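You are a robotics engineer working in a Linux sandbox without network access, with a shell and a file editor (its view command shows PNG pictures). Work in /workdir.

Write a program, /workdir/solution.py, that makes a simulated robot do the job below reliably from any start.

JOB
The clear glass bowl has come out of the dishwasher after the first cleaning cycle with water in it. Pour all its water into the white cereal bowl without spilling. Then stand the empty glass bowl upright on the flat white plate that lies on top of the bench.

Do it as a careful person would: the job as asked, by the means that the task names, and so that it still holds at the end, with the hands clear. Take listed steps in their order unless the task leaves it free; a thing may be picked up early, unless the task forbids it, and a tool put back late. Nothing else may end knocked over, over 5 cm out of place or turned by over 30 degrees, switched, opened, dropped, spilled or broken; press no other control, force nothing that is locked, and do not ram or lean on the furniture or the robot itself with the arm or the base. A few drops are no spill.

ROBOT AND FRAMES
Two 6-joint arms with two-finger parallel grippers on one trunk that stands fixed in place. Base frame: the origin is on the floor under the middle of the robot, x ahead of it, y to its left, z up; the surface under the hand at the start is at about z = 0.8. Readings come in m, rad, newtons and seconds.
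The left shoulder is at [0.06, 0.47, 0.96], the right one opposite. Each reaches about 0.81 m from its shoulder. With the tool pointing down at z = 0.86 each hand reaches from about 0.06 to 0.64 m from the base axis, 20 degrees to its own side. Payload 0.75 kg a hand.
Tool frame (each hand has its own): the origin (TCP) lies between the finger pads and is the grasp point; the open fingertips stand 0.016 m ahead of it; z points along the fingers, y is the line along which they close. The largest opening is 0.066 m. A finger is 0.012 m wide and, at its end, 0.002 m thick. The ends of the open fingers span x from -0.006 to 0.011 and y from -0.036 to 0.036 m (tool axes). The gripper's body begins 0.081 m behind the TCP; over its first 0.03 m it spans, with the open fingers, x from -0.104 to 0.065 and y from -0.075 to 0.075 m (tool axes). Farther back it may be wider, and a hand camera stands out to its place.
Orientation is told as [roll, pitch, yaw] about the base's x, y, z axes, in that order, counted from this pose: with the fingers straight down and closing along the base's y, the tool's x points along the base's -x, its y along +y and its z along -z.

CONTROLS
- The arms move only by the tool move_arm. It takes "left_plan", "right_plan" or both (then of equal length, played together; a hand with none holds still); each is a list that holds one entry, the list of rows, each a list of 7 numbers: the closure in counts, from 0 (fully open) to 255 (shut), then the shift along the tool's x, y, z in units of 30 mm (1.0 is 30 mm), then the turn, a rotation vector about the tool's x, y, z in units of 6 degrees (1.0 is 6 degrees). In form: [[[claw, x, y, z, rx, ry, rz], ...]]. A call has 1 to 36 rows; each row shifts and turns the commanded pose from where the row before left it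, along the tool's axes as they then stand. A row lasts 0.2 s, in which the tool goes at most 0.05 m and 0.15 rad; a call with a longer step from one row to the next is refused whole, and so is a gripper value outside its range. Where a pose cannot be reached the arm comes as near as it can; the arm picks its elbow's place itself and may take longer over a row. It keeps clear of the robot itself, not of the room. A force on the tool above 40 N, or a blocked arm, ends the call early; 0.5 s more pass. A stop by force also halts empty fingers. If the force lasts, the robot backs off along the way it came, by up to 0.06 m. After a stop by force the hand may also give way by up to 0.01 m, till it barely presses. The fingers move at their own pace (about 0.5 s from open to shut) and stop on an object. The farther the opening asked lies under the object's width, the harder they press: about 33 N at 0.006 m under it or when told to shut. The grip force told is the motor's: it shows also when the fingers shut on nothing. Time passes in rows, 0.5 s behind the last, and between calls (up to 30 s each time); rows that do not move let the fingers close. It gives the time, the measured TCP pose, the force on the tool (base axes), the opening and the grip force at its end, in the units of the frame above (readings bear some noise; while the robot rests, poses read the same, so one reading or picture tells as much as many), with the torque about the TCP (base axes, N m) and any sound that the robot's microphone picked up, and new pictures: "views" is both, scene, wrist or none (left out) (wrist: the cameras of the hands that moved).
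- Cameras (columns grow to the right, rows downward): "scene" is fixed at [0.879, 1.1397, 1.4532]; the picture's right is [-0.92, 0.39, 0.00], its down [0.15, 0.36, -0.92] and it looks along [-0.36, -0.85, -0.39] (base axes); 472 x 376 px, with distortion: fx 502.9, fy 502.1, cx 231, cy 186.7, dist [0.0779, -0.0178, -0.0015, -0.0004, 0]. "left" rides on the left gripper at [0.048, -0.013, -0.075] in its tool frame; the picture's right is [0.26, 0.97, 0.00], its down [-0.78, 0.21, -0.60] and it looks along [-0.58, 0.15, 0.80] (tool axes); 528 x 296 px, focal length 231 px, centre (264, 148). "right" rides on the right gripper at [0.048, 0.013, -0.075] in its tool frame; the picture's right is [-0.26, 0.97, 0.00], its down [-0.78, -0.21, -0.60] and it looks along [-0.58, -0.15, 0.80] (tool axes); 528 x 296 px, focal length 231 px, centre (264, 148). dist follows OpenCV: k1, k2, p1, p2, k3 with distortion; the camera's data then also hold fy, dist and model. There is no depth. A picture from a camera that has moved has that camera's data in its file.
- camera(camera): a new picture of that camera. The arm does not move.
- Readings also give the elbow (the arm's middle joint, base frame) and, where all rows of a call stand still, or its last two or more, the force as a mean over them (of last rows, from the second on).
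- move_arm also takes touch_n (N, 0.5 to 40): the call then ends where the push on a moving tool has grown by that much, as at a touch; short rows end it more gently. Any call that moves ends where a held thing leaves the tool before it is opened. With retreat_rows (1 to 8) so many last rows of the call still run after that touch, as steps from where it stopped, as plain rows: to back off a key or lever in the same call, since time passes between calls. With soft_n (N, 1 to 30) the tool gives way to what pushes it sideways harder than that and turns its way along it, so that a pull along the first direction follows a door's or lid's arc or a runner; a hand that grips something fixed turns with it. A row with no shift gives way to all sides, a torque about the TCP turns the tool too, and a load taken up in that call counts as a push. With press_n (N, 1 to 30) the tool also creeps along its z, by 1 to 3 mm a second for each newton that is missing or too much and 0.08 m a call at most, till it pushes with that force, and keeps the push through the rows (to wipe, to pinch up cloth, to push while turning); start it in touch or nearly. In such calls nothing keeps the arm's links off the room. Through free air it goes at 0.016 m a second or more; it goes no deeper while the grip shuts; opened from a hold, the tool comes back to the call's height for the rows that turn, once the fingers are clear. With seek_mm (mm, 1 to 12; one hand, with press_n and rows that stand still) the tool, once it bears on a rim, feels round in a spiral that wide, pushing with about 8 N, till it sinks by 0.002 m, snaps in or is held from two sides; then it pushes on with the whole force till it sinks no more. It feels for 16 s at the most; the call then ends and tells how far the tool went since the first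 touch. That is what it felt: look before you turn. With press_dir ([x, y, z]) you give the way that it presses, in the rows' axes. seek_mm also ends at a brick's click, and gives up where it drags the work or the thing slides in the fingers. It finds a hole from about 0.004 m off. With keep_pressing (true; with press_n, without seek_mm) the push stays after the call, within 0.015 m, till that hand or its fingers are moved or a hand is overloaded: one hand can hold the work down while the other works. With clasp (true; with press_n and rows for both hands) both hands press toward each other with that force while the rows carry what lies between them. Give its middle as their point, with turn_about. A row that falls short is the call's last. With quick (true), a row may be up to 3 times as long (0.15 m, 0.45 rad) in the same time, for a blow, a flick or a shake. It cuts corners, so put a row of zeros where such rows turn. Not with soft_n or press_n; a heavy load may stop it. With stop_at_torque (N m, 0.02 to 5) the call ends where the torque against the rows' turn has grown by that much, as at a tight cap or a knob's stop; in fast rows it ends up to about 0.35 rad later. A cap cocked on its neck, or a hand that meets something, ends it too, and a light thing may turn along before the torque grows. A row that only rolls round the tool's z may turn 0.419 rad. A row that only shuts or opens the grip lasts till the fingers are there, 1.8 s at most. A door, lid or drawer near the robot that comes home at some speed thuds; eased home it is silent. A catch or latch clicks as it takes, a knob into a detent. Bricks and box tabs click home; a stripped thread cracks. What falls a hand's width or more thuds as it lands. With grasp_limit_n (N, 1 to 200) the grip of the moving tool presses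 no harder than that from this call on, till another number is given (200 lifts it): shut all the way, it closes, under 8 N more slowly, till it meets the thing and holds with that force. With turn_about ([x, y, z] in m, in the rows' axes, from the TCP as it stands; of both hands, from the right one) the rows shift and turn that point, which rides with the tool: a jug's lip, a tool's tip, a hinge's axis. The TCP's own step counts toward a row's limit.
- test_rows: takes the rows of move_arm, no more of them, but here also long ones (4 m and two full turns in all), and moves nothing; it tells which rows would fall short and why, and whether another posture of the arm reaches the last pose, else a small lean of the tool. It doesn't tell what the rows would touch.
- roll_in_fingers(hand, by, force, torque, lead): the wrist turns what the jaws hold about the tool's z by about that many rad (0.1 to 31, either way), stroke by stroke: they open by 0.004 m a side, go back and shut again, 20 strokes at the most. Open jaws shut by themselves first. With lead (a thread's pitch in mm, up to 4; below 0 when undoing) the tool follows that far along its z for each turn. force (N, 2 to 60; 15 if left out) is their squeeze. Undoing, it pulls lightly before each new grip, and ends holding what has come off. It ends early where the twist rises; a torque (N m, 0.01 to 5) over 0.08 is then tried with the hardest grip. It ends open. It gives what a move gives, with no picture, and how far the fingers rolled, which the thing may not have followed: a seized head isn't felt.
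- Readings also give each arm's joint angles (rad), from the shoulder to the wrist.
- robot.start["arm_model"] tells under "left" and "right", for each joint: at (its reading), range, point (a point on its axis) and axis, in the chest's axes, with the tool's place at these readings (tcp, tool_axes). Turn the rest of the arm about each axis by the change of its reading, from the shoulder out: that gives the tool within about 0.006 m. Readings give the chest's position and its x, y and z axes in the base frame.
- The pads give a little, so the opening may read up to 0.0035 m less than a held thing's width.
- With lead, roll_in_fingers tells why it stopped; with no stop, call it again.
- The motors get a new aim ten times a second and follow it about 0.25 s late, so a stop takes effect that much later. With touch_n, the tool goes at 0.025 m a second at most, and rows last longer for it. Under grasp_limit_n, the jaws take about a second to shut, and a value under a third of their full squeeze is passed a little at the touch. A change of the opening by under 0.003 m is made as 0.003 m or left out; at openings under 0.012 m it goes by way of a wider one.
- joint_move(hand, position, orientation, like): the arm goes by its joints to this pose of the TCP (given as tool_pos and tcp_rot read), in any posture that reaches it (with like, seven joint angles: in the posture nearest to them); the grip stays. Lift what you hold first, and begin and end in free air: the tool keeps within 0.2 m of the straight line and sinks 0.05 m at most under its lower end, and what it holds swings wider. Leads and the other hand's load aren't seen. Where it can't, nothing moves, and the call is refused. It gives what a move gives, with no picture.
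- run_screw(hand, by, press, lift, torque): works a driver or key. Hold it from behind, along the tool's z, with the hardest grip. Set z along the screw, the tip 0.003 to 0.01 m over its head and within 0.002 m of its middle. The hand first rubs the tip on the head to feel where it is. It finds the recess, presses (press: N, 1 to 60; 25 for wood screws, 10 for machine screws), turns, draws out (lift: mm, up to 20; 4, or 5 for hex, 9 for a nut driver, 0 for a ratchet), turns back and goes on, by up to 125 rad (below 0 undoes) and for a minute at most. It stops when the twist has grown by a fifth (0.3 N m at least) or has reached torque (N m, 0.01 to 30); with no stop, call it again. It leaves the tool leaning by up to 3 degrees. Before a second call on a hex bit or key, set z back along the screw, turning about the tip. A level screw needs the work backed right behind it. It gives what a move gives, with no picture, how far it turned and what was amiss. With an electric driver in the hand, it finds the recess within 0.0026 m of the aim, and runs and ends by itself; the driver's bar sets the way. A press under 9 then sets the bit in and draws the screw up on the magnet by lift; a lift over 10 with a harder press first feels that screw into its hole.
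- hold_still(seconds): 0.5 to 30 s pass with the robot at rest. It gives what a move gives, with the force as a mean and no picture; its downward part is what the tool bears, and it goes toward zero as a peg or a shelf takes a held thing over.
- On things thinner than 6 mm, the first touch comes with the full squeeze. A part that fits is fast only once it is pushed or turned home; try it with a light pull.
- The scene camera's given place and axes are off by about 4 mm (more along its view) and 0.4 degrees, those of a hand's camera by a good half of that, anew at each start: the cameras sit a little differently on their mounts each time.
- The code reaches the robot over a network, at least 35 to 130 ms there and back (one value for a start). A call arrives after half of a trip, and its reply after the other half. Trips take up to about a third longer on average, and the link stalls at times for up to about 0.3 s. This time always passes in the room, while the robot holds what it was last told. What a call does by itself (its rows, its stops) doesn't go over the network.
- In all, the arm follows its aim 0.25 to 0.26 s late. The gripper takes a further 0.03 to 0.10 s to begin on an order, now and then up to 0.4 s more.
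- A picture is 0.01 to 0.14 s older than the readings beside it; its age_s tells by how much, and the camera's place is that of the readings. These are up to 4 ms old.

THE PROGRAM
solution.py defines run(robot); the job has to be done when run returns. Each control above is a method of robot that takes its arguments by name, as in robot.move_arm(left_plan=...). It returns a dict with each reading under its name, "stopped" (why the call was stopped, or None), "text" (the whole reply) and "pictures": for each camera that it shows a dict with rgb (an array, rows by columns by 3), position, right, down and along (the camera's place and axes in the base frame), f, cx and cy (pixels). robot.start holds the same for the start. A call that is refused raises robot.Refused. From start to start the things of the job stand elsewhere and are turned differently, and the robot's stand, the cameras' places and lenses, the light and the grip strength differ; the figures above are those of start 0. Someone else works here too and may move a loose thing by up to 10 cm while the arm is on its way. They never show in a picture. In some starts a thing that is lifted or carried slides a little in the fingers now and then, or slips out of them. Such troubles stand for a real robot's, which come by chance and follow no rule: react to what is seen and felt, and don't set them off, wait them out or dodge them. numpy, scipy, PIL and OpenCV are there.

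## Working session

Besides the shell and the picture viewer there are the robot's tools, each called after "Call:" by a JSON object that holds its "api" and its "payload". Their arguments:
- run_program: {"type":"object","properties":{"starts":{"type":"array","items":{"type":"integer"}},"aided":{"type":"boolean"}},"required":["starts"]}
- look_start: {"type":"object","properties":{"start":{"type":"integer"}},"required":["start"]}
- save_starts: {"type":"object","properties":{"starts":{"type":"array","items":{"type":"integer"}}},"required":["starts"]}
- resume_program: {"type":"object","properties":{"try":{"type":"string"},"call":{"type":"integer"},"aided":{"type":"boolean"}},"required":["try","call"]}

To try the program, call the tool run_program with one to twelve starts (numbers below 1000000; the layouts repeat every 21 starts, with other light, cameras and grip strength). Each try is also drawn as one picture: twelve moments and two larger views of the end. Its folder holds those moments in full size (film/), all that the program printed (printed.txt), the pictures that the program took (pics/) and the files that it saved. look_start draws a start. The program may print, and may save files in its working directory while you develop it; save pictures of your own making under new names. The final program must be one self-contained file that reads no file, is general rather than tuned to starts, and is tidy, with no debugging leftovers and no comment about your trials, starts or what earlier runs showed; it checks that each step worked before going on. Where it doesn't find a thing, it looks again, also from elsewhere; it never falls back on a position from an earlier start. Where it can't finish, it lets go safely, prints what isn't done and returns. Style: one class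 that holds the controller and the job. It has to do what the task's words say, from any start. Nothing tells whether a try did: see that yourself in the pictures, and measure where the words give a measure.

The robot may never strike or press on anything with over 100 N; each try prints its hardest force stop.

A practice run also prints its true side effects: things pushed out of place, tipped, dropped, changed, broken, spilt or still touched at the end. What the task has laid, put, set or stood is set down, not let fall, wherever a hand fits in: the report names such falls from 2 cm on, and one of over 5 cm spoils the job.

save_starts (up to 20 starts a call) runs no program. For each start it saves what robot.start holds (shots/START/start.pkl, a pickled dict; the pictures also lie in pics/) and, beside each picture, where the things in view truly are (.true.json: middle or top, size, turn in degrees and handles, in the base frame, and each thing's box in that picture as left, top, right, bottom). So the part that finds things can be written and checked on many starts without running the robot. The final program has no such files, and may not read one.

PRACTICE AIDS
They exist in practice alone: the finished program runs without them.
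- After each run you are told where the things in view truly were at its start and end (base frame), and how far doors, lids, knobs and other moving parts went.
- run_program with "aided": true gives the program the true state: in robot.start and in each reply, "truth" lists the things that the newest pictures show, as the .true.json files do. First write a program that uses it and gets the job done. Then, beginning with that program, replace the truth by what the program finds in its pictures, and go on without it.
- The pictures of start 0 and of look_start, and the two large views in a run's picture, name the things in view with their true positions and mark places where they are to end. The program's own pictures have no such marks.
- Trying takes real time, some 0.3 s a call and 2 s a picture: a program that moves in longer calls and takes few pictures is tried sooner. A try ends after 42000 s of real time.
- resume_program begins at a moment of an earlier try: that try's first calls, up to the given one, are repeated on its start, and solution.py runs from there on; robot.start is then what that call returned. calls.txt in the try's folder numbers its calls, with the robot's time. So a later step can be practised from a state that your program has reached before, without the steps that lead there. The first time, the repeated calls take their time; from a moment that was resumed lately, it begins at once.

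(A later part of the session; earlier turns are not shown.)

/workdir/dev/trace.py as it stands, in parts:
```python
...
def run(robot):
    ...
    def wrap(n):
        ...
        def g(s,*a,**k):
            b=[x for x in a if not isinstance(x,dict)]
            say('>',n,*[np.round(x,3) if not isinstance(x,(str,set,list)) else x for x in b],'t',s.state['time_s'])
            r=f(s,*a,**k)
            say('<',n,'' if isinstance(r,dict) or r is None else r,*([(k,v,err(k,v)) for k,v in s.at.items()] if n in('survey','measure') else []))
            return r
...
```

```bash
cd /workdir/runs; cat 010_start20/out.txt | sed 's/np.float64//g; s/array//g' | cut -c1-220; cat 010_start20/printed.txt
```

```text
> survey plate cereal glass t 0.0
    fit 7 scene plate 0.05 [ 0.475 -0.388] 0.8 move [-10.  17.] err [13. -4.]
    fit 7 scene cereal 0.05 [0.328 0.04 ] 0.87 move [18. -5.] err [12. -5.]
< survey [{'position': ([ 0.24 , -0.112,  1.205]), 'right': ([-0.041,  0.999, -0.003]), 'down': ([0.799, 0.034, 0.601]), 'along': ([ 0.6  ,  0.022, -0.799]), 'f': 231.3, 'cx': 264.0, 'cy': 148.0, 'age_s': 0.109, 'rgb': (
        [153, 132, 104],
        [154, 132, 105],
        ...,
        [190, 168, 136],
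        [191, 168, 136],
        [191, 170, 138]],

       [[154, 133, 104],
        [154, 133, 104],
        [155, 134, 105],
        ...,
        [190, 168, 137],
        [189, 168, 137],
        [190, 169, 137]],

       [[155, 133, 105],
        [155, 134, 105],
        [156, 135, 106],
        ...,
        [188, 168, 140],
        [188, 168, 138],
        [187, 167, 138]],

       ...,

       [[ 29,  28,  27],
        [ 30,  29,  28],
        [ 31,  30,  29],
        ...,
        [  2,   2,   2],
        [  2,   2,   1],
        [  1,   0,   1]],

       [[ 29,  29,  28],
        [ 29,  28,  28],
        [ 30,  30,  29],
        ...,
        [  2,   1,   2],
        [  2,   1,   2],
        [  2,   0,   1]],

       [[ 31,  30,  29],
        [ 30,  29,  29],
        [ 31,  30,  30],
        ...,
        [  2,   2,   2],
        [  3,   2,   3],
        [  3,   4,   3]]], shape=(296, 528, 3), dtype=uint8), 'seen': ([[1., 1., 1., ..., 1., 1., 1.],
       [1., 1., 1., ..., 1., 1., 1.],
       [1., 1., 1., ..., 1., 1., 1.],
       ...,
       [0., 0., 0., ..., 0., 0., 0.],
       [0., 0., 0., ..., 0., 0., 0.],
       [0., 0., 0., ..., 0., 0., 0.]], shape=(296, 528), dtype=float32), 'warmth': ([[0.379, 0.378, 0.377, ..., 0.317, 0.318, 0.318],
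       [0.378, 0.378, 0.377, ..., 0.311, 0.313, 0.313],
       [0.376, 0.375, 0.375, ..., 0.301, 0.303, 0.304],
       ...,
       [0.057, 0.056, 0.052, ..., 0.09 , 0.078, 0.081],
       [0.044, 0.042, 0.042, ..., 0.083, 0.054, 0.058],
       [0.039, 0.038, 0.039, ..., 0.081, 0.041, 0.043]], shape=(296, 528), dtype=float32), 'white': ([[0., 0., 0., ..., 0., 0., 0.],
       [0., 0., 0., ..., 0., 0., 0.],
       [0., 0., 0., ..., 0., 0., 0.],
       ...,
       [0., 0., 0., ..., 0., 0., 0.],
       [0., 0., 0., ..., 0., 0., 0.],
       [0., 0., 0., ..., 0., 0., 0.]], shape=(296, 528), dtype=float32), 'dull': ([[1., 1., 1., ..., 1., 1., 1.],
       [1., 1., 1., ..., 1., 1., 1.],
       [1., 1., 1., ..., 1., 1., 1.],
       ...,
       [0., 0., 0., ..., 0., 0., 0.],
       [0., 0., 0., ..., 0., 0., 0.],
       [0., 0., 0., ..., 0., 0., 0.]], shape=(296, 528), dtype=float32), 'wood': ([[1., 1., 1., ..., 1., 1., 1.],
       [1., 1., 1., ..., 1., 1., 1.],
       [1., 1., 1., ..., 1., 1., 1.],
       ...,
       [0., 0., 0., ..., 0., 0., 0.],
       [0., 0., 0., ..., 0., 0., 0.],
       [0., 0., 0., ..., 0., 0., 0.]], shape=(296, 528), dtype=float32), 'edges': ([[[-0.034,  0.033],
        [-0.01 ,  0.059],
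        [-0.009,  0.063],
        ...,
        [-0.515, -0.134],
        [-0.505, -0.069],
        [-0.506, -0.029]],

       [[-0.083,  0.055],
        [-0.058,  0.1  ],
        [-0.051,  0.109],
        ...,
        [-0.886, -0.147],
        [-0.888, -0.079],
        [-0.888, -0.034]],

       [[-0.098,  0.054],
        [-0.071,  0.101],
        [-0.053,  0.12 ],
        ...,
        [-0.97 , -0.129],
        [-0.975, -0.072],
        [-0.977, -0.032]],

       ...,

       [[-0.   , -0.   ],
        [-0.   , -0.   ],
        [-0.   , -0.   ],
        ...,
        [-0.   , -0.   ],
        [-0.   , -0.   ],
        [-0.   , -0.   ]],

       [[ 0.   , -0.   ],
        [ 0.   , -0.   ],
        [ 0.   , -0.   ],
        ...,
        [ 0.   , -0.   ],
        [-0.   , -0.   ],
        [-0.   , -0.   ]],

       [[ 0.   ,  0.   ],
        [ 0.   ,  0.   ],
        [ 0.   , -0.   ],
        ...,
        [ 0.   , -0.   ],
        [-0.   , -0.   ],
        [-0.   , -0.   ]]], shape=(296, 528, 2), dtype=float32), 'lines': ([[[ 0.286,  0.108],
        [ 0.31 ,  0.134],
        [ 0.311,  0.137],
        ...,
        [-0.088, -0.119],
        [-0.078, -0.054],
        [-0.079, -0.014]],

       [[ 0.236,  0.13 ],
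        [ 0.262,  0.175],
        [ 0.268,  0.184],
        ...,
        [-0.459, -0.132],
        [-0.46 , -0.064],
        [-0.461, -0.019]],

       [[ 0.222,  0.129],
        [ 0.248,  0.176],
        [ 0.266,  0.194],
        ...,
        [-0.543, -0.113],
        [-0.547, -0.057],
        [-0.55 , -0.017]],

       ...,

       [[ 0.   ,  0.   ],
        [ 0.   ,  0.   ],
        [ 0.   ,  0.   ],
        ...,
        [ 0.   , -0.   ],
        [ 0.   , -0.   ],
        [ 0.   , -0.   ]],

       [[ 0.   ,  0.   ],
        [ 0.   ,  0.   ],
        [ 0.   ,  0.   ],
        ...,
        [ 0.   , -0.   ],
        [ 0.   , -0.   ],
        [ 0.   , -0.   ]],

       [[ 0.   ,  0.   ],
        [ 0.   ,  0.   ],
        [ 0.   ,  0.   ],
        ...,
        [ 0.   , -0.   ],
        [ 0.   , -0.   ],
        [ 0.   , -0.   ]]], shape=(296, 528, 2), dtype=float32), 'pivot': ([ 0.289, -0.111,  1.131])}, {'position': ([ 0.247, -0.305,  1.202]), 'right': ([-0.041,  0.999, -0.008]), 'down': ([0.808, 0.038, 0.587]), 'along
        [135, 117,  91],
        [136, 117,  92],
        ...,
        [163, 161, 156],
        [162, 161, 156],
        [161, 160, 155]],

       [[135, 115,  90],
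        [135, 116,  90],
        [136, 117,  92],
        ...,
        [163, 162, 157],
        [163, 162, 158],
        [162, 162, 157]],

       [[136, 116,  91],
        [135, 117,  90],
        [136, 117,  91],
        ...,
        [160, 159, 154],
        [160, 159, 154],
        [159, 159, 153]],

       ...,

       [[ 23,  23,  21],
        [ 25,  24,  23],
        [ 24,  24,  22],
        ...,
        [  3,   3,   3],
        [  1,   1,   2],
        [  2,   2,   2]],

       [[ 24,  23,  22],
        [ 24,  24,  22],
        [ 23,  23,  22],
        ...,
        [  3,   3,   3],
        [  3,   3,   3],
        [  3,   3,   3]],

       [[ 26,  25,  24],
        [ 24,  23,  22],
        [ 24,  22,  22],
        ...,
        [  5,   5,   5],
        [  5,   4,   3],
        [  4,   4,   3]]], shape=(296, 528, 3), dtype=uint8), 'seen': ([[1., 1., 1., ..., 1., 1., 1.],
       [1., 1., 1., ..., 1., 1., 1.],
       [1., 1., 1., ..., 1., 1., 1.],
       ...,
       [0., 0., 0., ..., 0., 0., 0.],
       [0., 0., 0., ..., 0., 0., 0.],
       [0., 0., 0., ..., 0., 0., 0.]], shape=(296, 528), dtype=float32), 'warmth': ([[ 0.385,  0.384,  0.381, ...,  0.037,  0.035,  0.034],
       [ 0.387,  0.385,  0.383, ...,  0.037,  0.035,  0.035],
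       [ 0.389,  0.388,  0.386, ...,  0.038,  0.037,  0.037],
       ...,
       [ 0.073,  0.071,  0.068, ...,  0.004, -0.005, -0.002],
       [ 0.072,  0.069,  0.064, ...,  0.014,  0.026,  0.034],
       [ 0.071,  0.068,  0.063, ...,  0.028,  0.056,  0.069]], shape=(296, 528), dtype=float32), 'white': ([[0., 0., 0., ..., 1., 1., 1.],
       [0., 0., 0., ..., 1., 1., 1.],
       [0., 0., 0., ..., 1., 1., 1.],
       ...,
       [0., 0., 0., ..., 0., 0., 0.],
       [0., 0., 0., ..., 0., 0., 0.],
       [0., 0., 0., ..., 0., 0., 0.]], shape=(296, 528), dtype=float32), 'dull': ([[1., 1., 1., ..., 0., 0., 0.],
       [1., 1., 1., ..., 0., 0., 0.],
       [1., 1., 1., ..., 0., 0., 0.],
       ...,
       [0., 0., 0., ..., 0., 0., 0.],
       [0., 0., 0., ..., 0., 0., 0.],
       [0., 0., 0., ..., 0., 0., 0.]], shape=(296, 528), dtype=float32), 'wood': ([[1., 1., 1., ..., 0., 0., 0.],
       [1., 1., 1., ..., 0., 0., 0.],
       [1., 1., 1., ..., 0., 0., 0.],
       ...,
       [0., 0., 0., ..., 0., 0., 0.],
       [0., 0., 0., ..., 0., 0., 0.],
       [0., 0., 0., ..., 0., 0., 0.]], shape=(296, 528), dtype=float32), 'edges': ([[[ 0.027,  0.005],
        [ 0.046,  0.008],
        [ 0.035,  0.004],
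        ...,
        [-0.099, -0.072],
        [-0.105, -0.01 ],
        [-0.103,  0.003]],

       [[ 0.011,  0.013],
        [ 0.03 ,  0.02 ],
        [ 0.025,  0.013],
        ...,
        [-0.244, -0.136],
        [-0.248, -0.028],
        [-0.243,  0.   ]],

       [[-0.023,  0.023],
        [-0.005,  0.039],
        [ 0.002,  0.031],
        ...,
        [-0.398, -0.186],
        [-0.413, -0.06 ],
        [-0.411, -0.014]],

       ...,

       [[-0.   ,  0.   ],
        [-0.   ,  0.   ],
        [-0.   ,  0.   ],
        ...,
        [ 0.   , -0.   ],
        [-0.   , -0.   ],
        [-0.   , -0.   ]],

       [[-0.   ,  0.   ],
        [-0.   ,  0.   ],
        [-0.   ,  0.   ],
        ...,
        [ 0.   , -0.   ],
        [-0.   , -0.   ],
        [-0.   , -0.   ]],

       [[ 0.   ,  0.   ],
        [ 0.   ,  0.   ],
        [ 0.   ,  0.   ],
        ...,
        [ 0.   , -0.   ],
        [-0.   , -0.   ],
        [-0.   , -0.   ]]], shape=(296, 528, 2), dtype=float32), 'lines': ([[[ 0.313,  0.02 ],
        [ 0.332,  0.022],
        [ 0.321,  0.019],
        ...,
        [ 0.008, -0.119],
        [ 0.002, -0.057],
        [ 0.004, -0.044]],

       [[ 0.298,  0.028],
        [ 0.317,  0.035],
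        [ 0.312,  0.028],
        ...,
        [-0.137, -0.183],
        [-0.141, -0.075],
        [-0.136, -0.047]],

       [[ 0.264,  0.038],
        [ 0.282,  0.054],
        [ 0.288,  0.045],
        ...,
        [-0.291, -0.233],
        [-0.306, -0.107],
        [-0.304, -0.061]],

       ...,

       [[-0.   ,  0.   ],
        [-0.   ,  0.   ],
        [-0.   ,  0.   ],
        ...,
        [ 0.   , -0.   ],
        [ 0.   , -0.   ],
        [ 0.   , -0.   ]],

       [[-0.   ,  0.   ],
        [-0.   ,  0.   ],
        [-0.   ,  0.   ],
        ...,
        [ 0.   , -0.   ],
        [ 0.   , -0.   ],
        [ 0.   , -0.   ]],

       [[ 0.   ,  0.   ],
        [ 0.   ,  0.   ],
        [ 0.   ,  0.   ],
        ...,
        [ 0.   , -0.   ],
        [ 0.   , -0.   ],
        [ 0.   , -0.   ]]], shape=(296, 528, 2), dtype=float32), 'pivot': ([ 0.295, -0.304,  1.127])}, {'position': ([0.238, 0.113, 1.202]), 'right': ([0.04 , 0.999, 0.013]), 'down': ([ 0.796, -0.039,  0.604]), 'along': 
        [107,  90,  69],
        [120, 101,  78],
        ...,
        [204, 176, 139],
        [202, 175, 137],
        [202, 175, 137]],

       [[143, 123,  99],
        [148, 127, 102],
        [152, 129, 102],
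        ...,
        [203, 176, 138],
        [201, 175, 137],
        [202, 175, 137]],

       [[165, 141, 113],
        [166, 141, 112],
        [166, 141, 112],
        ...,
        [202, 175, 138],
        [202, 175, 138],
        [203, 176, 139]],

       ...,

       [[ 37,  35,  33],
        [ 31,  29,  28],
        [ 29,  28,  27],
        ...,
        [ 19,  17,  15],
        [ 18,  16,  15],
        [ 18,  16,  16]],

       [[ 33,  30,  30],
        [ 27,  26,  25],
        [ 24,  23,  22],
        ...,
        [ 19,  18,  17],
        [ 18,  17,  16],
        [ 18,  16,  15]],

       [[ 12,  11,  11],
        [ 11,   9,   9],
        [  8,   5,   5],
        ...,
        [ 19,  18,  16],
        [ 18,  17,  17],
        [ 16,  15,  14]]], shape=(296, 528, 3), dtype=uint8), 'seen': ([[1., 1., 1., ..., 1., 1., 1.],
       [1., 1., 1., ..., 1., 1., 1.],
       [1., 1., 1., ..., 1., 1., 1.],
       ...,
       [0., 0., 0., ..., 0., 0., 0.],
       [0., 0., 0., ..., 0., 0., 0.],
       [0., 0., 0., ..., 0., 0., 0.]], shape=(296, 528), dtype=float32), 'warmth': ([[0.384, 0.388, 0.398, ..., 0.375, 0.376, 0.377],
       [0.38 , 0.384, 0.393, ..., 0.374, 0.375, 0.375],
       [0.383, 0.386, 0.393, ..., 0.371, 0.371, 0.371],
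       ...,
       [0.093, 0.092, 0.094, ..., 0.138, 0.124, 0.117],
       [0.088, 0.089, 0.092, ..., 0.113, 0.111, 0.11 ],
       [0.088, 0.093, 0.098, ..., 0.101, 0.101, 0.102]], shape=(296, 528), dtype=float32), 'white': ([[0., 0., 0., ..., 0., 0., 0.],
       [0., 0., 0., ..., 0., 0., 0.],
       [0., 0., 0., ..., 0., 0., 0.],
       ...,
       [0., 0., 0., ..., 0., 0., 0.],
       [0., 0., 0., ..., 0., 0., 0.],
       [0., 0., 0., ..., 0., 0., 0.]], shape=(296, 528), dtype=float32), 'dull': ([[1., 1., 1., ..., 1., 1., 1.],
       [1., 1., 1., ..., 1., 1., 1.],
       [1., 1., 1., ..., 1., 1., 1.],
       ...,
       [0., 0., 0., ..., 0., 0., 0.],
       [0., 0., 0., ..., 0., 0., 0.],
       [0., 0., 0., ..., 0., 0., 0.]], shape=(296, 528), dtype=float32), 'wood': ([[1., 1., 1., ..., 1., 1., 1.],
       [1., 1., 1., ..., 1., 1., 1.],
       [1., 1., 1., ..., 1., 1., 1.],
       ...,
       [0., 0., 0., ..., 0., 0., 0.],
       [0., 0., 0., ..., 0., 0., 0.],
       [0., 0., 0., ..., 0., 0., 0.]], shape=(296, 528), dtype=float32), 'edges': ([[[-0.83 ,  0.16 ],
        [-0.686,  0.3  ],
        [-0.522,  0.406],
        ...,
        [ 0.038,  0.003],
        [ 0.026, -0.002],
        [ 0.008, -0.003]],

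       [[-0.92 ,  0.164],
        [-0.85 ,  0.32 ],
        [-0.76 ,  0.456],
        ...,
        [ 0.023,  0.002],
        [ 0.004, -0.004],
        [-0.014, -0.004]],

       [[-0.944,  0.14 ],
        [-0.907,  0.277],
        [-0.853,  0.398],
        ...,
        [-0.034, -0.006],
        [-0.06 , -0.001],
        [-0.075,  0.001]],

       ...,

       [[-0.   ,  0.   ],
        [-0.   ,  0.   ],
        [-0.   , -0.   ],
        ...,
        [-0.   , -0.   ],
        [-0.   , -0.   ],
        [-0.   , -0.   ]],

       [[-0.   ,  0.   ],
        [-0.   ,  0.   ],
        [-0.   , -0.   ],
        ...,
        [-0.   , -0.   ],
        [ 0.   , -0.   ],
        [ 0.   , -0.   ]],

       [[-0.   ,  0.   ],
        [-0.   ,  0.   ],
        [-0.   , -0.   ],
        ...,
        [ 0.   , -0.   ],
        [ 0.   , -0.   ],
        [ 0.   , -0.   ]]], shape=(296, 528, 2), dtype=float32), 'lines': ([[[-0.443,  0.069],
        [-0.299,  0.209],
        [-0.136,  0.314],
        ...,
        [ 0.296, -0.053],
        [ 0.284, -0.059],
        [ 0.265, -0.059]],

       [[-0.534,  0.072],
        [-0.463,  0.229],
        [-0.373,  0.364],
        ...,
        [ 0.28 , -0.054],
        [ 0.262, -0.061],
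        [ 0.244, -0.06 ]],

       [[-0.557,  0.049],
        [-0.52 ,  0.186],
        [-0.467,  0.307],
        ...,
        [ 0.224, -0.063],
        [ 0.197, -0.057],
        [ 0.183, -0.056]],

       ...,

       [[ 0.   ,  0.   ],
        [ 0.   ,  0.   ],
        [ 0.   ,  0.   ],
        ...,
        [-0.   ,  0.   ],
        [-0.   ,  0.   ],
        [-0.   ,  0.   ]],

       [[ 0.   ,  0.   ],
        [ 0.   ,  0.   ],
        [ 0.   ,  0.   ],
        ...,
        [-0.   ,  0.   ],
        [ 0.   ,  0.   ],
        [ 0.   ,  0.   ]],

       [[ 0.   ,  0.   ],
        [ 0.   ,  0.   ],
        [ 0.   ,  0.   ],
        ...,
        [ 0.   ,  0.   ],
        [ 0.   ,  0.   ],
        [ 0.   ,  0.   ]]], shape=(296, 528, 2), dtype=float32), 'pivot': ([0.288, 0.111, 1.128])}, {'position': ([0.244, 0.304, 1.202]), 'right': ([0.04 , 0.999, 0.015]), 'down': ([ 0.804, -0.041,  0.593]), 'along': ([ 
        [123, 100,  75],
        [164, 140, 114],
        ...,
        [ 50,  52,  52],
< truncated lines 531-2789 >
......,
        [ 24,  20,  19],
        [ 25,  20,  19],
        [ 25,  21,  19]],

       [[ 18,  16,  14],
        [ 14,  12,  10],
        [ 10,   9,   6],
        ...,
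        [ 23,  19,  18],
        [ 24,  20,  18],
        [ 24,  22,  20]]], shape=(296, 528, 3), dtype=uint8), 'seen': ([[1., 1., 1., ..., 1., 1., 1.],
       [1., 1., 1., ..., 1., 1., 1.],
       [1., 1., 1., ..., 1., 1., 1.],
       ...,
       [0., 0., 0., ..., 0., 0., 0.],
       [0., 0., 0., ..., 0., 0., 0.],
       [0., 0., 0., ..., 0., 0., 0.]], shape=(296, 528), dtype=float32), 'warmth': ([[0.396, 0.397, 0.397, ..., 0.373, 0.374, 0.373],
       [0.395, 0.395, 0.394, ..., 0.373, 0.374, 0.374],
       [0.391, 0.39 , 0.389, ..., 0.374, 0.376, 0.376],
       ...,
       [0.114, 0.12 , 0.126, ..., 0.18 , 0.196, 0.201],
       [0.125, 0.132, 0.14 , ..., 0.192, 0.207, 0.211],
       [0.138, 0.146, 0.156, ..., 0.197, 0.211, 0.213]], shape=(296, 528), dtype=float32), 'white': ([[0., 0., 0., ..., 0., 0., 0.],
       [0., 0., 0., ..., 0., 0., 0.],
       [0., 0., 0., ..., 0., 0., 0.],
       ...,
       [0., 0., 0., ..., 0., 0., 0.],
       [0., 0., 0., ..., 0., 0., 0.],
       [0., 0., 0., ..., 0., 0., 0.]], shape=(296, 528), dtype=float32), 'dull': ([[1., 1., 1., ..., 1., 1., 1.],
       [1., 1., 1., ..., 1., 1., 1.],
       [1., 1., 1., ..., 1., 1., 1.],
       ...,
       [0., 0., 0., ..., 0., 0., 0.],
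       [0., 0., 0., ..., 0., 0., 0.],
       [0., 0., 0., ..., 0., 0., 0.]], shape=(296, 528), dtype=float32), 'wood': ([[1., 1., 1., ..., 1., 1., 1.],
       [1., 1., 1., ..., 1., 1., 1.],
       [1., 1., 1., ..., 1., 1., 1.],
       ...,
       [0., 0., 0., ..., 0., 0., 0.],
       [0., 0., 0., ..., 0., 0., 0.],
       [0., 0., 0., ..., 0., 0., 0.]], shape=(296, 528), dtype=float32), 'edges': ([[[-0.134,  0.008],
        [-0.142,  0.018],
        [-0.141,  0.044],
        ...,
        [ 0.012,  0.007],
        [ 0.   ,  0.001],
        [-0.005, -0.001]],

       [[-0.25 ,  0.021],
        [-0.262,  0.041],
        [-0.268,  0.076],
        ...,
        [ 0.011,  0.011],
        [-0.003,  0.001],
        [-0.008, -0.001]],

       [[-0.329,  0.046],
        [-0.339,  0.077],
        [-0.353,  0.099],
        ...,
        [ 0.008,  0.002],
        [-0.007, -0.   ],
        [-0.012, -0.001]],

       ...,

       [[-0.   ,  0.   ],
        [-0.   ,  0.   ],
        [-0.   , -0.   ],
        ...,
        [ 0.   ,  0.   ],
        [ 0.   ,  0.   ],
        [ 0.   ,  0.   ]],

       [[-0.   ,  0.   ],
        [-0.   ,  0.   ],
        [-0.   , -0.   ],
        ...,
        [ 0.   ,  0.   ],
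        [ 0.   ,  0.   ],
        [ 0.   ,  0.   ]],

       [[-0.   ,  0.   ],
        [-0.   ,  0.   ],
        [-0.   , -0.   ],
        ...,
        [ 0.   ,  0.   ],
        [ 0.   ,  0.   ],
        [ 0.   ,  0.   ]]], shape=(296, 528, 2), dtype=float32), 'lines': ([[[ 0.127,  0.076],
        [ 0.119,  0.087],
        [ 0.121,  0.112],
        ...,
        [ 0.211, -0.036],
        [ 0.2  , -0.043],
        [ 0.195, -0.044]],

       [[ 0.012,  0.09 ],
        [-0.   ,  0.11 ],
        [-0.007,  0.145],
        ...,
        [ 0.21 , -0.032],
        [ 0.197, -0.042],
        [ 0.192, -0.044]],

       [[-0.068,  0.114],
        [-0.078,  0.146],
        [-0.092,  0.168],
        ...,
        [ 0.208, -0.041],
        [ 0.193, -0.044],
        [ 0.188, -0.044]],

       ...,

       [[ 0.   ,  0.   ],
        [ 0.   ,  0.   ],
        [ 0.   ,  0.   ],
        ...,
        [ 0.   ,  0.   ],
        [ 0.   ,  0.   ],
        [ 0.   ,  0.   ]],

       [[ 0.   ,  0.   ],
        [ 0.   ,  0.   ],
        [ 0.   ,  0.   ],
        ...,
        [ 0.   ,  0.   ],
        [ 0.   ,  0.   ],
        [ 0.   ,  0.   ]],

       [[ 0.   ,  0.   ],
        [ 0.   ,  0.   ],
        [ 0.   ,  0.   ],
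        ...,
        [ 0.   ,  0.   ],
        [ 0.   ,  0.   ],
        [ 0.   ,  0.   ]]], shape=(296, 528, 2), dtype=float32), 'pivot': ([0.424, 0.166, 1.034])}, {'position': ([0.377, 0.32 , 1.115]), 'right': ([0.038, 0.999, 0.018]), 'down': ([ 0.811, -0.042,  0.583]), 'along': ([ 
        [158, 138, 114],
        [160, 139, 114],
        ...,
        [ 83,  81,  79],
        [ 84,  83,  81],
        [ 85,  83,  81]],

       [[157, 138, 112],
        [158, 137, 112],
        [162, 140, 115],
        ...,
        [ 85,  83,  81],
        [ 85,  83,  81],
        [ 84,  81,  79]],

       [[157, 139, 112],
        [158, 138, 112],
        [162, 141, 115],
        ...,
        [ 87,  84,  83],
        [ 85,  82,  82],
        [ 83,  81,  80]],

       ...,

       [[ 38,  36,  35],
        [ 32,  30,  29],
        [ 32,  30,  29],
        ...,
        [ 19,  16,  14],
        [ 21,  18,  16],
        [ 21,  17,  16]],

       [[ 37,  34,  33],
        [ 30,  28,  27],
        [ 26,  25,  25],
        ...,
        [ 21,  19,  17],
        [ 22,  19,  17],
        [ 20,  17,  15]],

       [[ 17,  16,  13],
        [ 13,  11,  10],
        [ 10,   9,   9],
        ...,
        [ 19,  18,  16],
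        [ 21,  20,  18],
        [ 23,  21,  18]]], shape=(296, 528, 3), dtype=uint8), 'seen': ([[1., 1., 1., ..., 1., 1., 1.],
       [1., 1., 1., ..., 1., 1., 1.],
       [1., 1., 1., ..., 1., 1., 1.],
       ...,
       [0., 0., 0., ..., 0., 0., 0.],
       [0., 0., 0., ..., 0., 0., 0.],
       [0., 0., 0., ..., 0., 0., 0.]], shape=(296, 528), dtype=float32), 'warmth': ([[0.326, 0.328, 0.334, ..., 0.043, 0.044, 0.045],
       [0.327, 0.329, 0.333, ..., 0.043, 0.043, 0.043],
       [0.325, 0.326, 0.329, ..., 0.042, 0.038, 0.037],
       ...,
       [0.084, 0.082, 0.076, ..., 0.239, 0.232, 0.229],
       [0.1  , 0.092, 0.075, ..., 0.204, 0.203, 0.207],
       [0.113, 0.101, 0.077, ..., 0.188, 0.189, 0.195]], shape=(296, 528), dtype=float32), 'white': ([[0., 0., 0., ..., 0., 0., 0.],
       [0., 0., 0., ..., 0., 0., 0.],
       [0., 0., 0., ..., 0., 0., 0.],
       ...,
       [0., 0., 0., ..., 0., 0., 0.],
       [0., 0., 0., ..., 0., 0., 0.],
       [0., 0., 0., ..., 0., 0., 0.]], shape=(296, 528), dtype=float32), 'dull': ([[1., 1., 1., ..., 1., 1., 1.],
       [1., 1., 1., ..., 1., 1., 1.],
       [1., 1., 1., ..., 1., 1., 1.],
       ...,
       [0., 0., 0., ..., 0., 0., 0.],
       [0., 0., 0., ..., 0., 0., 0.],
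       [0., 0., 0., ..., 0., 0., 0.]], shape=(296, 528), dtype=float32), 'wood': ([[1., 1., 1., ..., 0., 0., 0.],
       [1., 1., 1., ..., 0., 0., 0.],
       [1., 1., 1., ..., 0., 0., 0.],
       ...,
       [0., 0., 0., ..., 0., 0., 0.],
       [0., 0., 0., ..., 0., 0., 0.],
       [0., 0., 0., ..., 0., 0., 0.]], shape=(296, 528), dtype=float32), 'edges': ([[[ 0.128,  0.003],
        [ 0.305,  0.012],
        [ 0.514,  0.027],
        ...,
        [ 0.151, -0.168],
        [ 0.036, -0.079],
        [ 0.017, -0.03 ]],

       [[ 0.075, -0.004],
        [ 0.229, -0.013],
        [ 0.392, -0.043],
        ...,
        [ 0.127, -0.247],
        [ 0.064, -0.126],
        [ 0.039, -0.053]],

       [[-0.583,  0.001],
        [-0.544, -0.034],
        [-0.514, -0.155],
        ...,
        [ 0.21 , -0.142],
        [ 0.147, -0.103],
        [ 0.077, -0.055]],

       ...,

       [[-0.   ,  0.   ],
        [-0.   ,  0.   ],
        [-0.   , -0.   ],
        ...,
        [-0.   ,  0.   ],
        [-0.   ,  0.   ],
        [-0.   ,  0.   ]],

       [[-0.   ,  0.   ],
        [-0.   ,  0.   ],
        [-0.   , -0.   ],
        ...,
        [ 0.   ,  0.   ],
        [-0.   ,  0.   ],
        [-0.   ,  0.   ]],

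       [[-0.   ,  0.   ],
        [-0.   ,  0.   ],
        [-0.   , -0.   ],
        ...,
        [ 0.   ,  0.   ],
        [ 0.   ,  0.   ],
        [-0.   ,  0.   ]]], shape=(296, 528, 2), dtype=float32), 'lines': ([[[ 0.333, -0.037],
        [ 0.51 , -0.029],
        [ 0.719, -0.014],
        ...,
        [ 0.086, -0.33 ],
        [-0.029, -0.241],
        [-0.048, -0.192]],

       [[ 0.281, -0.044],
        [ 0.434, -0.054],
        [ 0.597, -0.083],
        ...,
        [ 0.062, -0.408],
        [-0.001, -0.288],
        [-0.027, -0.215]],

       [[-0.377, -0.039],
        [-0.339, -0.074],
        [-0.309, -0.196],
        ...,
        [ 0.145, -0.304],
        [ 0.082, -0.264],
        [ 0.012, -0.217]],

       ...,

       [[ 0.   ,  0.   ],
        [ 0.   ,  0.   ],
        [ 0.   ,  0.   ],
        ...,
        [ 0.   ,  0.   ],
        [ 0.   ,  0.   ],
        [ 0.   ,  0.   ]],

       [[ 0.   ,  0.   ],
        [ 0.   ,  0.   ],
        [ 0.   ,  0.   ],
        ...,
        [ 0.   ,  0.   ],
        [ 0.   ,  0.   ],
        [ 0.   ,  0.   ]],

       [[ 0.   ,  0.   ],
        [ 0.   ,  0.   ],
        [ 0.   ,  0.   ],
        ...,
        [ 0.   ,  0.   ],
        [ 0.   ,  0.   ],
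        [ 0.   ,  0.   ]]], shape=(296, 528, 2), dtype=float32), 'pivot': ([0.425, 0.318, 1.039])}, {'position': ([-0.556, -0.413,  1.363]), 'right': ([ 0.38 , -0.925,  0.   ]), 'down': ([-0.31 , -0.127, -0.942]), 'along
        [145, 147, 151],
        [148, 151, 153],
        ...,
        [149, 151, 148],
        [153, 151, 151],
        [152, 150, 149]],

       [[177, 182, 183],
        [173, 177, 178],
        [173, 177, 181],
        ...,
        [151, 151, 149],
        [152, 151, 150],
        [152, 151, 149]],

       [[224, 229, 231],
        [220, 224, 228],
        [225, 229, 233],
        ...,
        [149, 149, 149],
        [155, 152, 155],
        [158, 153, 154]],

       ...,

       [[ 47,  49,  46],
        [ 43,  44,  44],
        [ 40,  42,  41],
        ...,
        [ 12,  11,  11],
        [ 19,  17,  16],
        [ 19,  14,  17]],

       [[ 46,  48,  46],
        [ 43,  46,  46],
        [ 41,  43,  44],
        ...,
        [ 11,  13,  13],
        [ 19,  17,  18],
        [ 17,  14,  17]],

       [[ 55,  52,  51],
        [ 47,  48,  47],
        [ 42,  43,  43],
        ...,
        [ 13,  12,  15],
        [ 15,  11,  15],
        [ 12,  12,  14]]], shape=(376, 472, 3), dtype=uint8), 'seen': ([[1., 1., 1., ..., 1., 1., 1.],
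       [1., 1., 1., ..., 1., 1., 1.],
       [1., 1., 1., ..., 1., 1., 1.],
       ...,
       [0., 0., 0., ..., 0., 0., 0.],
       [0., 0., 0., ..., 0., 0., 0.],
       [0., 0., 0., ..., 0., 0., 0.]], shape=(376, 472), dtype=float32), 'warmth': ([[-0.031, -0.033, -0.035, ...,  0.009,  0.012,  0.015],
       [-0.032, -0.034, -0.036, ...,  0.009,  0.012,  0.014],
       [-0.036, -0.037, -0.039, ...,  0.008,  0.01 ,  0.012],
       ...,
       [-0.012, -0.015, -0.011, ...,  0.026,  0.058,  0.072],
       [-0.01 , -0.019, -0.024, ..., -0.033,  0.012,  0.027],
       [-0.006, -0.017, -0.027, ..., -0.067, -0.017, -0.002]], shape=(376, 472), dtype=float32), 'white': ([[1., 1., 1., ..., 1., 1., 1.],
       [1., 1., 1., ..., 1., 1., 1.],
       [1., 1., 1., ..., 1., 1., 1.],
       ...,
       [0., 0., 0., ..., 0., 0., 0.],
       [0., 0., 0., ..., 0., 0., 0.],
       [0., 0., 0., ..., 0., 0., 0.]], shape=(376, 472), dtype=float32), 'dull': ([[0., 0., 0., ..., 0., 0., 0.],
       [0., 0., 0., ..., 0., 0., 0.],
       [0., 0., 0., ..., 0., 0., 0.],
       ...,
       [0., 0., 0., ..., 0., 0., 0.],
       [0., 0., 0., ..., 0., 0., 0.],
       [0., 0., 0., ..., 0., 0., 0.]], shape=(376, 472), dtype=float32), 'wood': ([[0., 0., 0., ..., 0., 0., 0.],
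       [0., 0., 0., ..., 0., 0., 0.],
       [0., 0., 0., ..., 0., 0., 0.],
       ...,
       [0., 0., 0., ..., 0., 0., 0.],
       [0., 0., 0., ..., 0., 0., 0.],
       [0., 0., 0., ..., 0., 0., 0.]], shape=(376, 472), dtype=float32), 'edges': ([[[-0.977,  0.003],
        [-0.977,  0.   ],
        [-0.975, -0.023],
        ...,
        [ 0.081,  0.004],
        [-0.026,  0.039],
        [-0.072,  0.029]],

       [[-0.986,  0.003],
        [-0.986,  0.001],
        [-0.985, -0.022],
        ...,
        [ 0.043,  0.017],
        [-0.067,  0.094],
        [-0.13 ,  0.067]],

       [[-0.982,  0.004],
        [-0.982,  0.002],
        [-0.981, -0.02 ],
        ...,
        [-0.043,  0.052],
        [-0.089,  0.172],
        [-0.144,  0.12 ]],

       ...,

       [[ 0.   , -0.   ],
        [ 0.   , -0.   ],
        [ 0.   , -0.   ],
        ...,
        [-0.   ,  0.   ],
        [-0.   ,  0.   ],
        [-0.   ,  0.   ]],

       [[ 0.   , -0.   ],
        [ 0.   , -0.   ],
        [ 0.   , -0.   ],
        ...,
        [ 0.   ,  0.   ],
        [ 0.   ,  0.   ],
        [-0.   ,  0.   ]],

       [[ 0.   , -0.   ],
        [ 0.   , -0.   ],
        [ 0.   , -0.   ],
        ...,
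        [ 0.   ,  0.   ],
        [ 0.   ,  0.   ],
        [ 0.   , -0.   ]]], shape=(376, 472, 2), dtype=float32), 'lines': ([[[-0.571,  0.017],
        [-0.57 ,  0.015],
        [-0.569, -0.009],
        ...,
        [ 0.359,  0.009],
        [ 0.252,  0.043],
        [ 0.206,  0.034]],

       [[-0.58 ,  0.017],
        [-0.58 ,  0.015],
        [-0.579, -0.008],
        ...,
        [ 0.321,  0.022],
        [ 0.211,  0.099],
        [ 0.148,  0.072]],

       [[-0.575,  0.018],
        [-0.575,  0.017],
        [-0.575, -0.006],
        ...,
        [ 0.235,  0.057],
        [ 0.189,  0.177],
        [ 0.134,  0.125]],

       ...,

       [[ 0.   ,  0.   ],
        [ 0.   ,  0.   ],
        [ 0.   ,  0.   ],
        ...,
        [ 0.   ,  0.   ],
        [ 0.   ,  0.   ],
        [ 0.   ,  0.   ]],

       [[ 0.   ,  0.   ],
        [ 0.   ,  0.   ],
        [ 0.   ,  0.   ],
        ...,
        [ 0.   ,  0.   ],
        [ 0.   ,  0.   ],
        [ 0.   ,  0.   ]],

       [[ 0.   ,  0.   ],
        [ 0.   ,  0.   ],
        [ 0.   ,  0.   ],
        ...,
        [ 0.   ,  0.   ],
        [ 0.   ,  0.   ],
        [ 0.   ,  0.   ]]], shape=(376, 472, 2), dtype=float32), 'pivot': None}] ('plate', ([ 0.469, -0.389]), ([ 7., -5.])) ('cereal', ([0.327, 0.048]), ([ -22., -119.])) ('glass', ([ 0.405, -0.18 ]), ([-3.,  2.]))
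    fit 110 wrist glass 0.12 [ 0.409 -0.189] 0.35 move [ 4. -9.] err [ 1. -7.]
    fit 111 wrist glass 0.016 [ 0.398 -0.19 ] 0.34 move [-11.  -1.] err [-10.  -8.]
    fit 111 wrist glass 0.1 [ 0.402 -0.194] 0.38 move [-7. -5.] err [ -6. -12.]
    fit 112 wrist glass 0.016 [ 0.403 -0.192] 0.32 move [ 5. -2.] err [ -5. -10.]
    fit 112 wrist glass 0.1 [ 0.405 -0.189] 0.33 move [6. 1.] err [-3. -7.]
    firm 116 right True slide 11 [11.49  0.5   4.44  0.42] w 0.004 33.3 droop [ -4.  -3. -17.] ctr [0.408, -0.193, 0.866] tilt 7 tool [ 13. -68.  21.]
< take True
> carry right [ 0.469 -0.389] -0.722 t 239.2
< carry True
> has_moved plate t 243.8
    fit 117 scene plate 0.11 [ 0.47  -0.388] 0.53 move [-5. -0.] err [ 8. -4.]
< has_moved False
    firm 117 right False slide 15 [14.63  0.    0.74  0.6 ] w 0.004 32.8 droop [-4. -0. -4.] ctr [0.46, -0.4, 0.886] tilt 3 tool [ 18. -62.  31.]
> set_down right t 243.8
< set_down 
    fit 121 wrist glass 0.12 [ 0.473 -0.401] 0.51 move [  4. -11.] err [5. 0.]
    fit 121 wrist plate 0.11 [ 0.458 -0.388] 0.5 move [-10.   1.] err [-4. -4.]
    fit 122 scene plate 0.04 [ 0.476 -0.389] 0.6 move [18. -1.] err [14. -5.]
END t 254.4 calls 124
```

View /workdir/runs/010_start20/film.png

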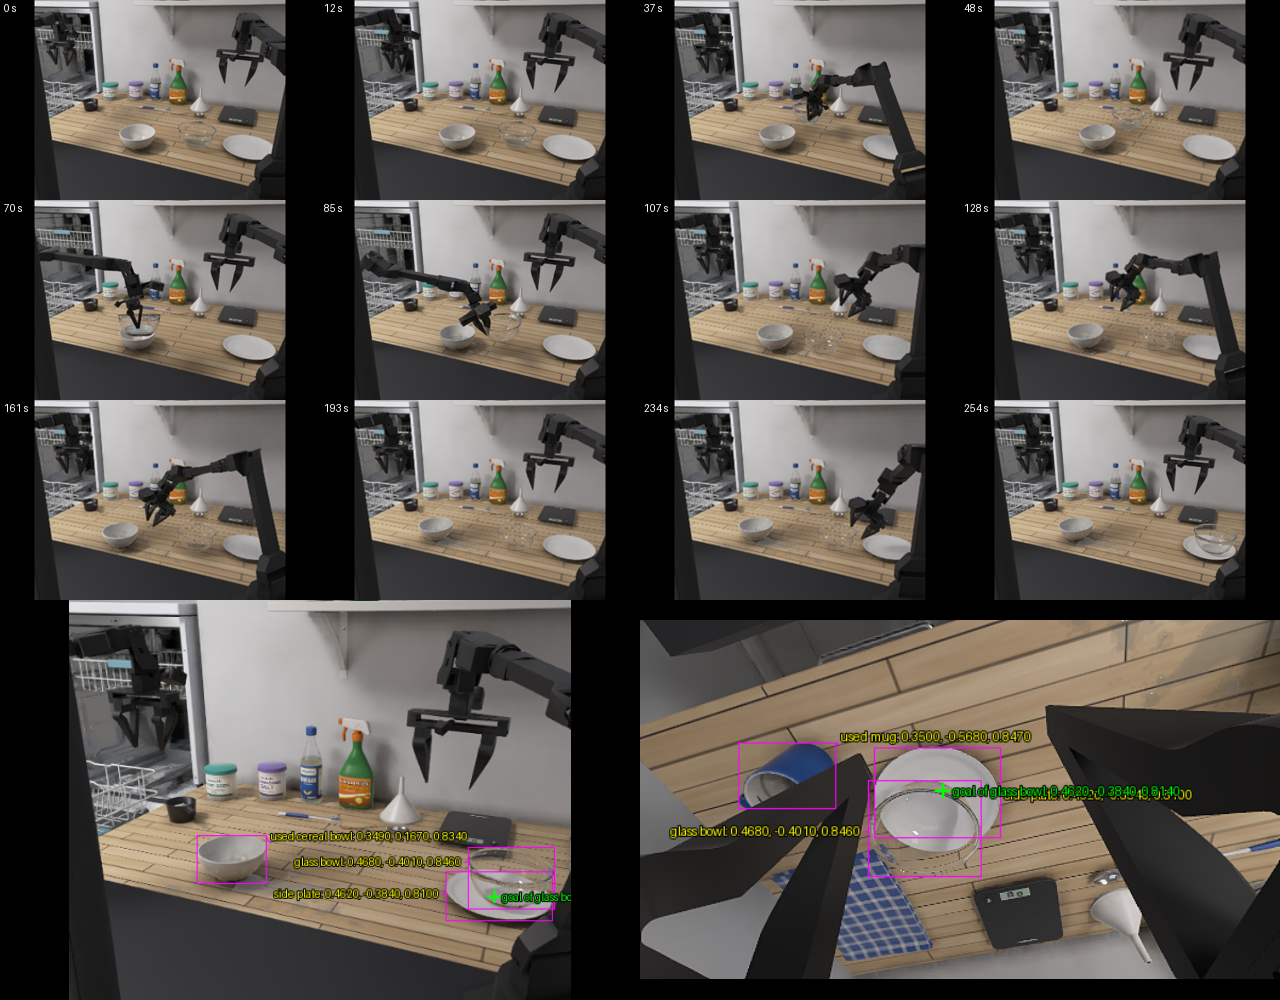

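```bash
cd /workdir/dev; sed -i "s/'' if isinstance(r,dict) or r is None else r/'' if isinstance(r,(dict,list)) or r is None else (round(r[0]),np.degrees(r[1]).round()) if n=='plan_pour' else r/" trace.py
cat > show.sh <<'EOF'
#!/bin/sh
grep -E '^(> |< |    fit|    firm|  FOLLOW|  NOTE|END|Trace|  File|[A-Za-z]*Error)' /workdir/runs/$1/out.txt | sed 's/np.float64//g; s/array//g; s/  */ /g; s/\[ /[/g' | grep -v "^< survey \[{\|^> plan_pour\|^> free_spot\|^> has_\|^< set_down\|^< carry True\|has_moved False" | cut -c1-${2:-170} | head -${3:-200}
EOF
chmod +x show.sh; ./show.sh 010_start20 | sed -n '1,125p'
```

```text
> survey plate cereal glass t 0.0
 fit 7 scene plate 0.05 [0.475 -0.388] 0.8 move [-10. 17.] err [13. -4.]
 fit 7 scene cereal 0.05 [0.328 0.04 ] 0.87 move [18. -5.] err [12. -5.]
< plan_pour ((53.84194626406031), ((-0.16633567408306316), (0.35726310151523566), (1.0471975511965976)))
< plan_pour ((3.4160310844465585), ((-0.10309699128816274), (-0.6266957668864617), (0.0)))
> measure left cereal t 12.0
 fit 8 wrist cereal 0.12 [0.324 0.054] 0.95 move [14. 9.] err [8. 9.]
 fit 9 scene cereal 0.04 [0.328 0.042] 0.83 move [3. -12.] err [12. -3.]
< measure ('plate', ([0.485, -0.405]), ([23., -21.])) ('cereal', ([0.327, 0.048]), ([11., 3.])) ('glass', ([0.435, -0.19 ]), ([5., -13.]))
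> take right 0.641 t 16.2
 fit 11 wrist glass 0.12 [0.435 -0.187] 0.42 move [-0. 3.] err [5. -10.]
 fit 12 wrist glass 0.016 [0.422 -0.18 ] 0.42 move [-13. 7.] err [-8. -3.]
 fit 12 wrist glass 0.1 [0.421 -0.18 ] 0.42 move [-13. 7.] err [-9. -3.]
 fit 13 wrist glass 0.016 [0.424 -0.183] 0.32 move [2. -3.] err [-6. -6.]
 fit 13 wrist glass 0.1 [0.424 -0.183] 0.32 move [2. -3.] err [-6. -6.]
 firm 16 right True slide 13 [12.65 -3.75 0.09 0.36] w 0.0048 32.5 droop [-6. -3. -18.] ctr [0.431, -0.193, 0.864] tilt 2 tool [19. -65. 22.]
< take True
< free_spot [0.53 0.005]
> carry right [0.53 0.005] 0.529 t 33.5
> set_down right t 36.7
 fit 21 scene cereal 0.11 [0.327 0.04 ] 0.85 move [-0. -2.] err [11. -5.]
< plan_pour ((52.84529098742519), ((0.3895899156990852), (0.6513893034982348), (0.0)))
< free_spot [0.365 -0.13 ]
> take left 0.39 t 42.2
 fit 23 wrist glass 0.12 [0.544 0.002] 0.5 move [14. -3.] err [4. 10.]
 fit 24 wrist glass 0.016 [0.535 0.003] 0.47 move [-9. 1.] err [-5. 11.]
 fit 24 wrist glass 0.1 [0.535 0.003] 0.47 move [-9. 1.] err [-5. 11.]
 fit 25 wrist glass 0.016 [0.537 0.002] 0.39 move [2. -1.] err [-3. 10.]
 fit 25 wrist glass 0.1 [0.537 0.002] 0.39 move [2. -0.] err [-3. 10.]
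 firm 29 left True slide 11 [10.89 0.14 -0.09 0.58] w 0.0044 32.9 droop [-5. 8. -41.] ctr [0.532, -0.006, 0.85] tilt 3 tool [-5. 64. 19.]
< take True
> pour left [0.39 0.651 0. ] 0.014 t 62.3
> carry left [0.162 -0.02 ] 0.39 t 62.3
 firm 30 left True slide 10 [9.97 -0.79 -0. 0.65] w 0.0044 33.0 droop [0. 5. -12.] ctr [0.159, -0.026, 0.929] tilt 5 tool [-5. 55. 21.]
 fit 30 scene cereal 0.11 [0.23 0.014] 0.25 move [-98. -28.] err [-86. -31.]
 firm 31 left True slide 10 [10.32 -0.99 0. 0.67] w 0.0044 32.8 droop [-1. -1. -30.] ctr [0.225, -0.013, 0.948] tilt 26 tool [-5. 57. 22.]
 fit 31 scene cereal 0.11 [0.332 0.039] 0.64 move [5. -3.] err [16. -6.]
< pour True
 firm 33 left True slide 10 [9.52 -0.04 0.02 0.66] w 0.0044 33.0 droop [0. 5. -12.] ctr [0.159, -0.025, 0.929] tilt 5 tool [-4. 56. 20.]
> carry left [0.365 -0.13 ] -0.708 t 81.3
> set_down left t 84.9
 fit 38 wrist glass 0.12 [0.374 -0.131] 0.64 move [9. -1.] err [12. 6.]
< has_water False
> measure right plate t 92.1
 fit 40 wrist plate 0.12 [0.467 -0.391] 0.84 move [-18. 14.] err [5. -7.]
 fit 41 scene plate 0.04 [0.475 -0.388] 0.68 move [8. 2.] err [13. -4.]
< measure ('plate', ([0.469, -0.389]), ([7., -5.])) ('cereal', ([0.327, 0.048]), ([13., -7.])) ('glass', ([0.374, -0.131]), ([12., 6.]))
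> take right 0.823 t 100.7
 fit 42 wrist glass 0.12 [0.365 -0.143] 0.44 move [-9. -12.] err [3. -6.]
 fit 43 wrist glass 0.016 [0.355 -0.141] 0.44 move [-10. 2.] err [-8. -3.]
 fit 43 wrist glass 0.1 [0.355 -0.141] 0.44 move [-10. 2.] err [-8. -3.]
 fit 44 wrist glass 0.016 [0.36 -0.167] 0.19 move [5. -26.] err [-48. 15.]
 fit 44 wrist glass 0.1 [0.334 -0.046] 0.3 move [-21. 95.] err [-74. 136.]
< take False
> take right 0.997 t 109.6
 fit 45 wrist glass 0.12 [0.339 0.037] 0.45 move [6. 83.] err [-69. 219.]
 fit 46 wrist glass 0.12 [0.341 0.014] 0.31 move [2. -23.] err [-67. 196.]
 fit 47 wrist glass 0.016 [0.331 0.026] 0.32 move [-11. 12.] err [-77. 208.]
 fit 47 wrist glass 0.1 [0.331 0.025] 0.32 move [-11. 12.] err [-77. 207.]
 fit 48 wrist glass 0.016 [0.337 0.025] 0.34 move [7. -1.] err [-71. 207.]
 fit 48 wrist glass 0.1 [0.338 0.024] 0.34 move [7. -2.] err [-70. 206.]
> set_down right t 119.5
< take False
> take right 1.06 t 122.8
 fit 54 wrist glass 0.12 [0.352 0.039] 0.34 move [15. 14.] err [-56. 221.]
 fit 55 wrist glass 0.016 [0.342 0.048] 0.23 move [-10. 10.] err [-66. 230.]
 fit 55 wrist glass 0.1 [0.345 0.045] 0.25 move [-7. 6.] err [-63. 227.]
 fit 56 wrist glass 0.016 [0.333 0.06 ] 0.28 move [-9. 12.] err [-75. 242.]
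 fit 56 wrist glass 0.1 [0.333 0.06 ] 0.28 move [-9. 12.] err [-75. 242.]
< take False
> take right 1.095 t 126.4
 fit 57 wrist glass 0.12 [0.356 0.063] 0.34 move [23. 3.] err [-52. 245.]
 fit 58 wrist glass 0.016 [0.344 0.054] 0.25 move [-12. -9.] err [-64. 236.]
 fit 58 wrist glass 0.1 [0.344 0.054] 0.25 move [-12. -10.] err [-64. 236.]
 fit 59 wrist glass 0.016 [0.326 0.069] 0.31 move [-18. 15.] err [-82. 251.]
 fit 59 wrist glass 0.1 [0.326 0.07 ] 0.33 move [-19. 16.] err [-82. 252.]
< take False
> take right 1.111 t 130.2
 fit 60 wrist glass 0.12 [0.354 0.068] 0.29 move [28. -1.] err [-54. 250.]
 fit 61 wrist glass 0.016 [0.342 0.056] 0.25 move [-12. -11.] err [-66. 238.]
 fit 61 wrist glass 0.1 [0.342 0.057] 0.25 move [-12. -11.] err [-66. 239.]
 fit 62 wrist glass 0.016 [0.326 0.072] 0.31 move [-16. 15.] err [-82. 254.]
 fit 62 wrist glass 0.1 [0.326 0.072] 0.31 move [-17. 15.] err [-82. 254.]
< take False
> take right 1.114 t 134.0
 fit 63 wrist glass 0.12 [0.348 0.072] 0.3 move [22. -0.] err [-60. 254.]
 fit 64 wrist glass 0.016 [0.341 0.059] 0.26 move [-7. -12.] err [-67. 241.]
 fit 64 wrist glass 0.1 [0.333 0.072] 0.27 move [-15. 0.] err [-75. 254.]
 fit 65 wrist glass 0.016 [0.341 0.056] 0.3 move [-0. -3.] err [-67. 238.]
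 fit 65 wrist glass 0.1 [0.326 0.072] 0.34 move [-15. 13.] err [-82. 254.]
> set_down right t 142.0
< take False
> take right 1.081 t 145.3
 fit 71 wrist glass 0.12 [0.36 0.055] 0.34 move [20. -1.] err [-48. 237.]
 fit 72 wrist glass 0.016 [0.345 0.054] 0.25 move [-15. -0.] err [-63. 236.]
 fit 72 wrist glass 0.1 [0.317 0.085] 0.43 move [-43. 30.] err [-91. 267.]
< take False
> take right 1.137 t 147.9
 fit 73 wrist glass 0.12 [0.351 0.066] 0.27 move [34. -19.] err [-57. 248.]
 fit 74 wrist glass 0.12 [0.319 0.065] 0.35 move [-32. -1.] err [-89. 247.]
 fit 75 wrist glass 0.016 [0.333 0.066] 0.29 move [14. 1.] err [-75. 248.]
 fit 75 wrist glass 0.1 [0.333 0.066] 0.29 move [14. 1.] err [-75. 248.]
 fit 76 wrist glass 0.016 [0.333 0.071] 0.27 move [0. 5.] err [-75. 253.]
 fit 76 wrist glass 0.1 [0.33 0.078] 0.28 move [-3. 12.] err [-78. 260.]
> set_down right t 157.5
< take False
> take right 1.103 t 160.8
 fit 82 wrist glass 0.12 [0.314 0.079] 0.35 move [-20. 8.] err [-94. 261.]
 fit 83 wrist glass 0.016 [0.323 0.09 ] 0.27 move [10. 11.] err [-85. 272.]
 fit 83 wrist glass 0.1 [0.33 0.083] 0.27 move [16. 4.] err [-78. 265.]
 fit 84 wrist glass 0.016 [0.325 0.1 ] 0.31 move [2. 9.] err [-83. 282.]
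 fit 84 wrist glass 0.1 [0.326 0.098] 0.31 move [2. 8.] err [-82. 280.]
> set_down right t 168.8
< take False
> take right 1.135 t 172.1
 fit 90 wrist glass 0.12 [0.382 0.148] 0.43 move [57. 48.] err [-26. 330.]
 fit 92 wrist glass 0.12 [0.376 0.088] 0.25 move [-5. -60.] err [-32. 270.]
 fit 93 wrist glass 0.12 [0.364 0.083] 0.23 move [-18. -64.] err [-44. 265.]
> survey glass t 187.7
 fit 110 wrist glass 0.12 [0.409 -0.189] 0.35 move [4. -9.] err [1. -7.]
 fit 111 wrist glass 0.016 [0.398 -0.19 ] 0.34 move [-11. -1.] err [-10. -8.]
 fit 111 wrist glass 0.1 [0.402 -0.194] 0.38 move [-7. -5.] err [-6. -12.]
 fit 112 wrist glass 0.016 [0.403 -0.192] 0.32 move [5. -2.] err [-5. -10.]
 fit 112 wrist glass 0.1 [0.405 -0.189] 0.33 move [6. 1.] err [-3. -7.]
 firm 116 right True slide 11 [11.49 0.5 4.44 0.42] w 0.004 33.3 droop [-4. -3. -17.] ctr [0.408, -0.193, 0.866] tilt 7 tool [13. -68. 21.]
```

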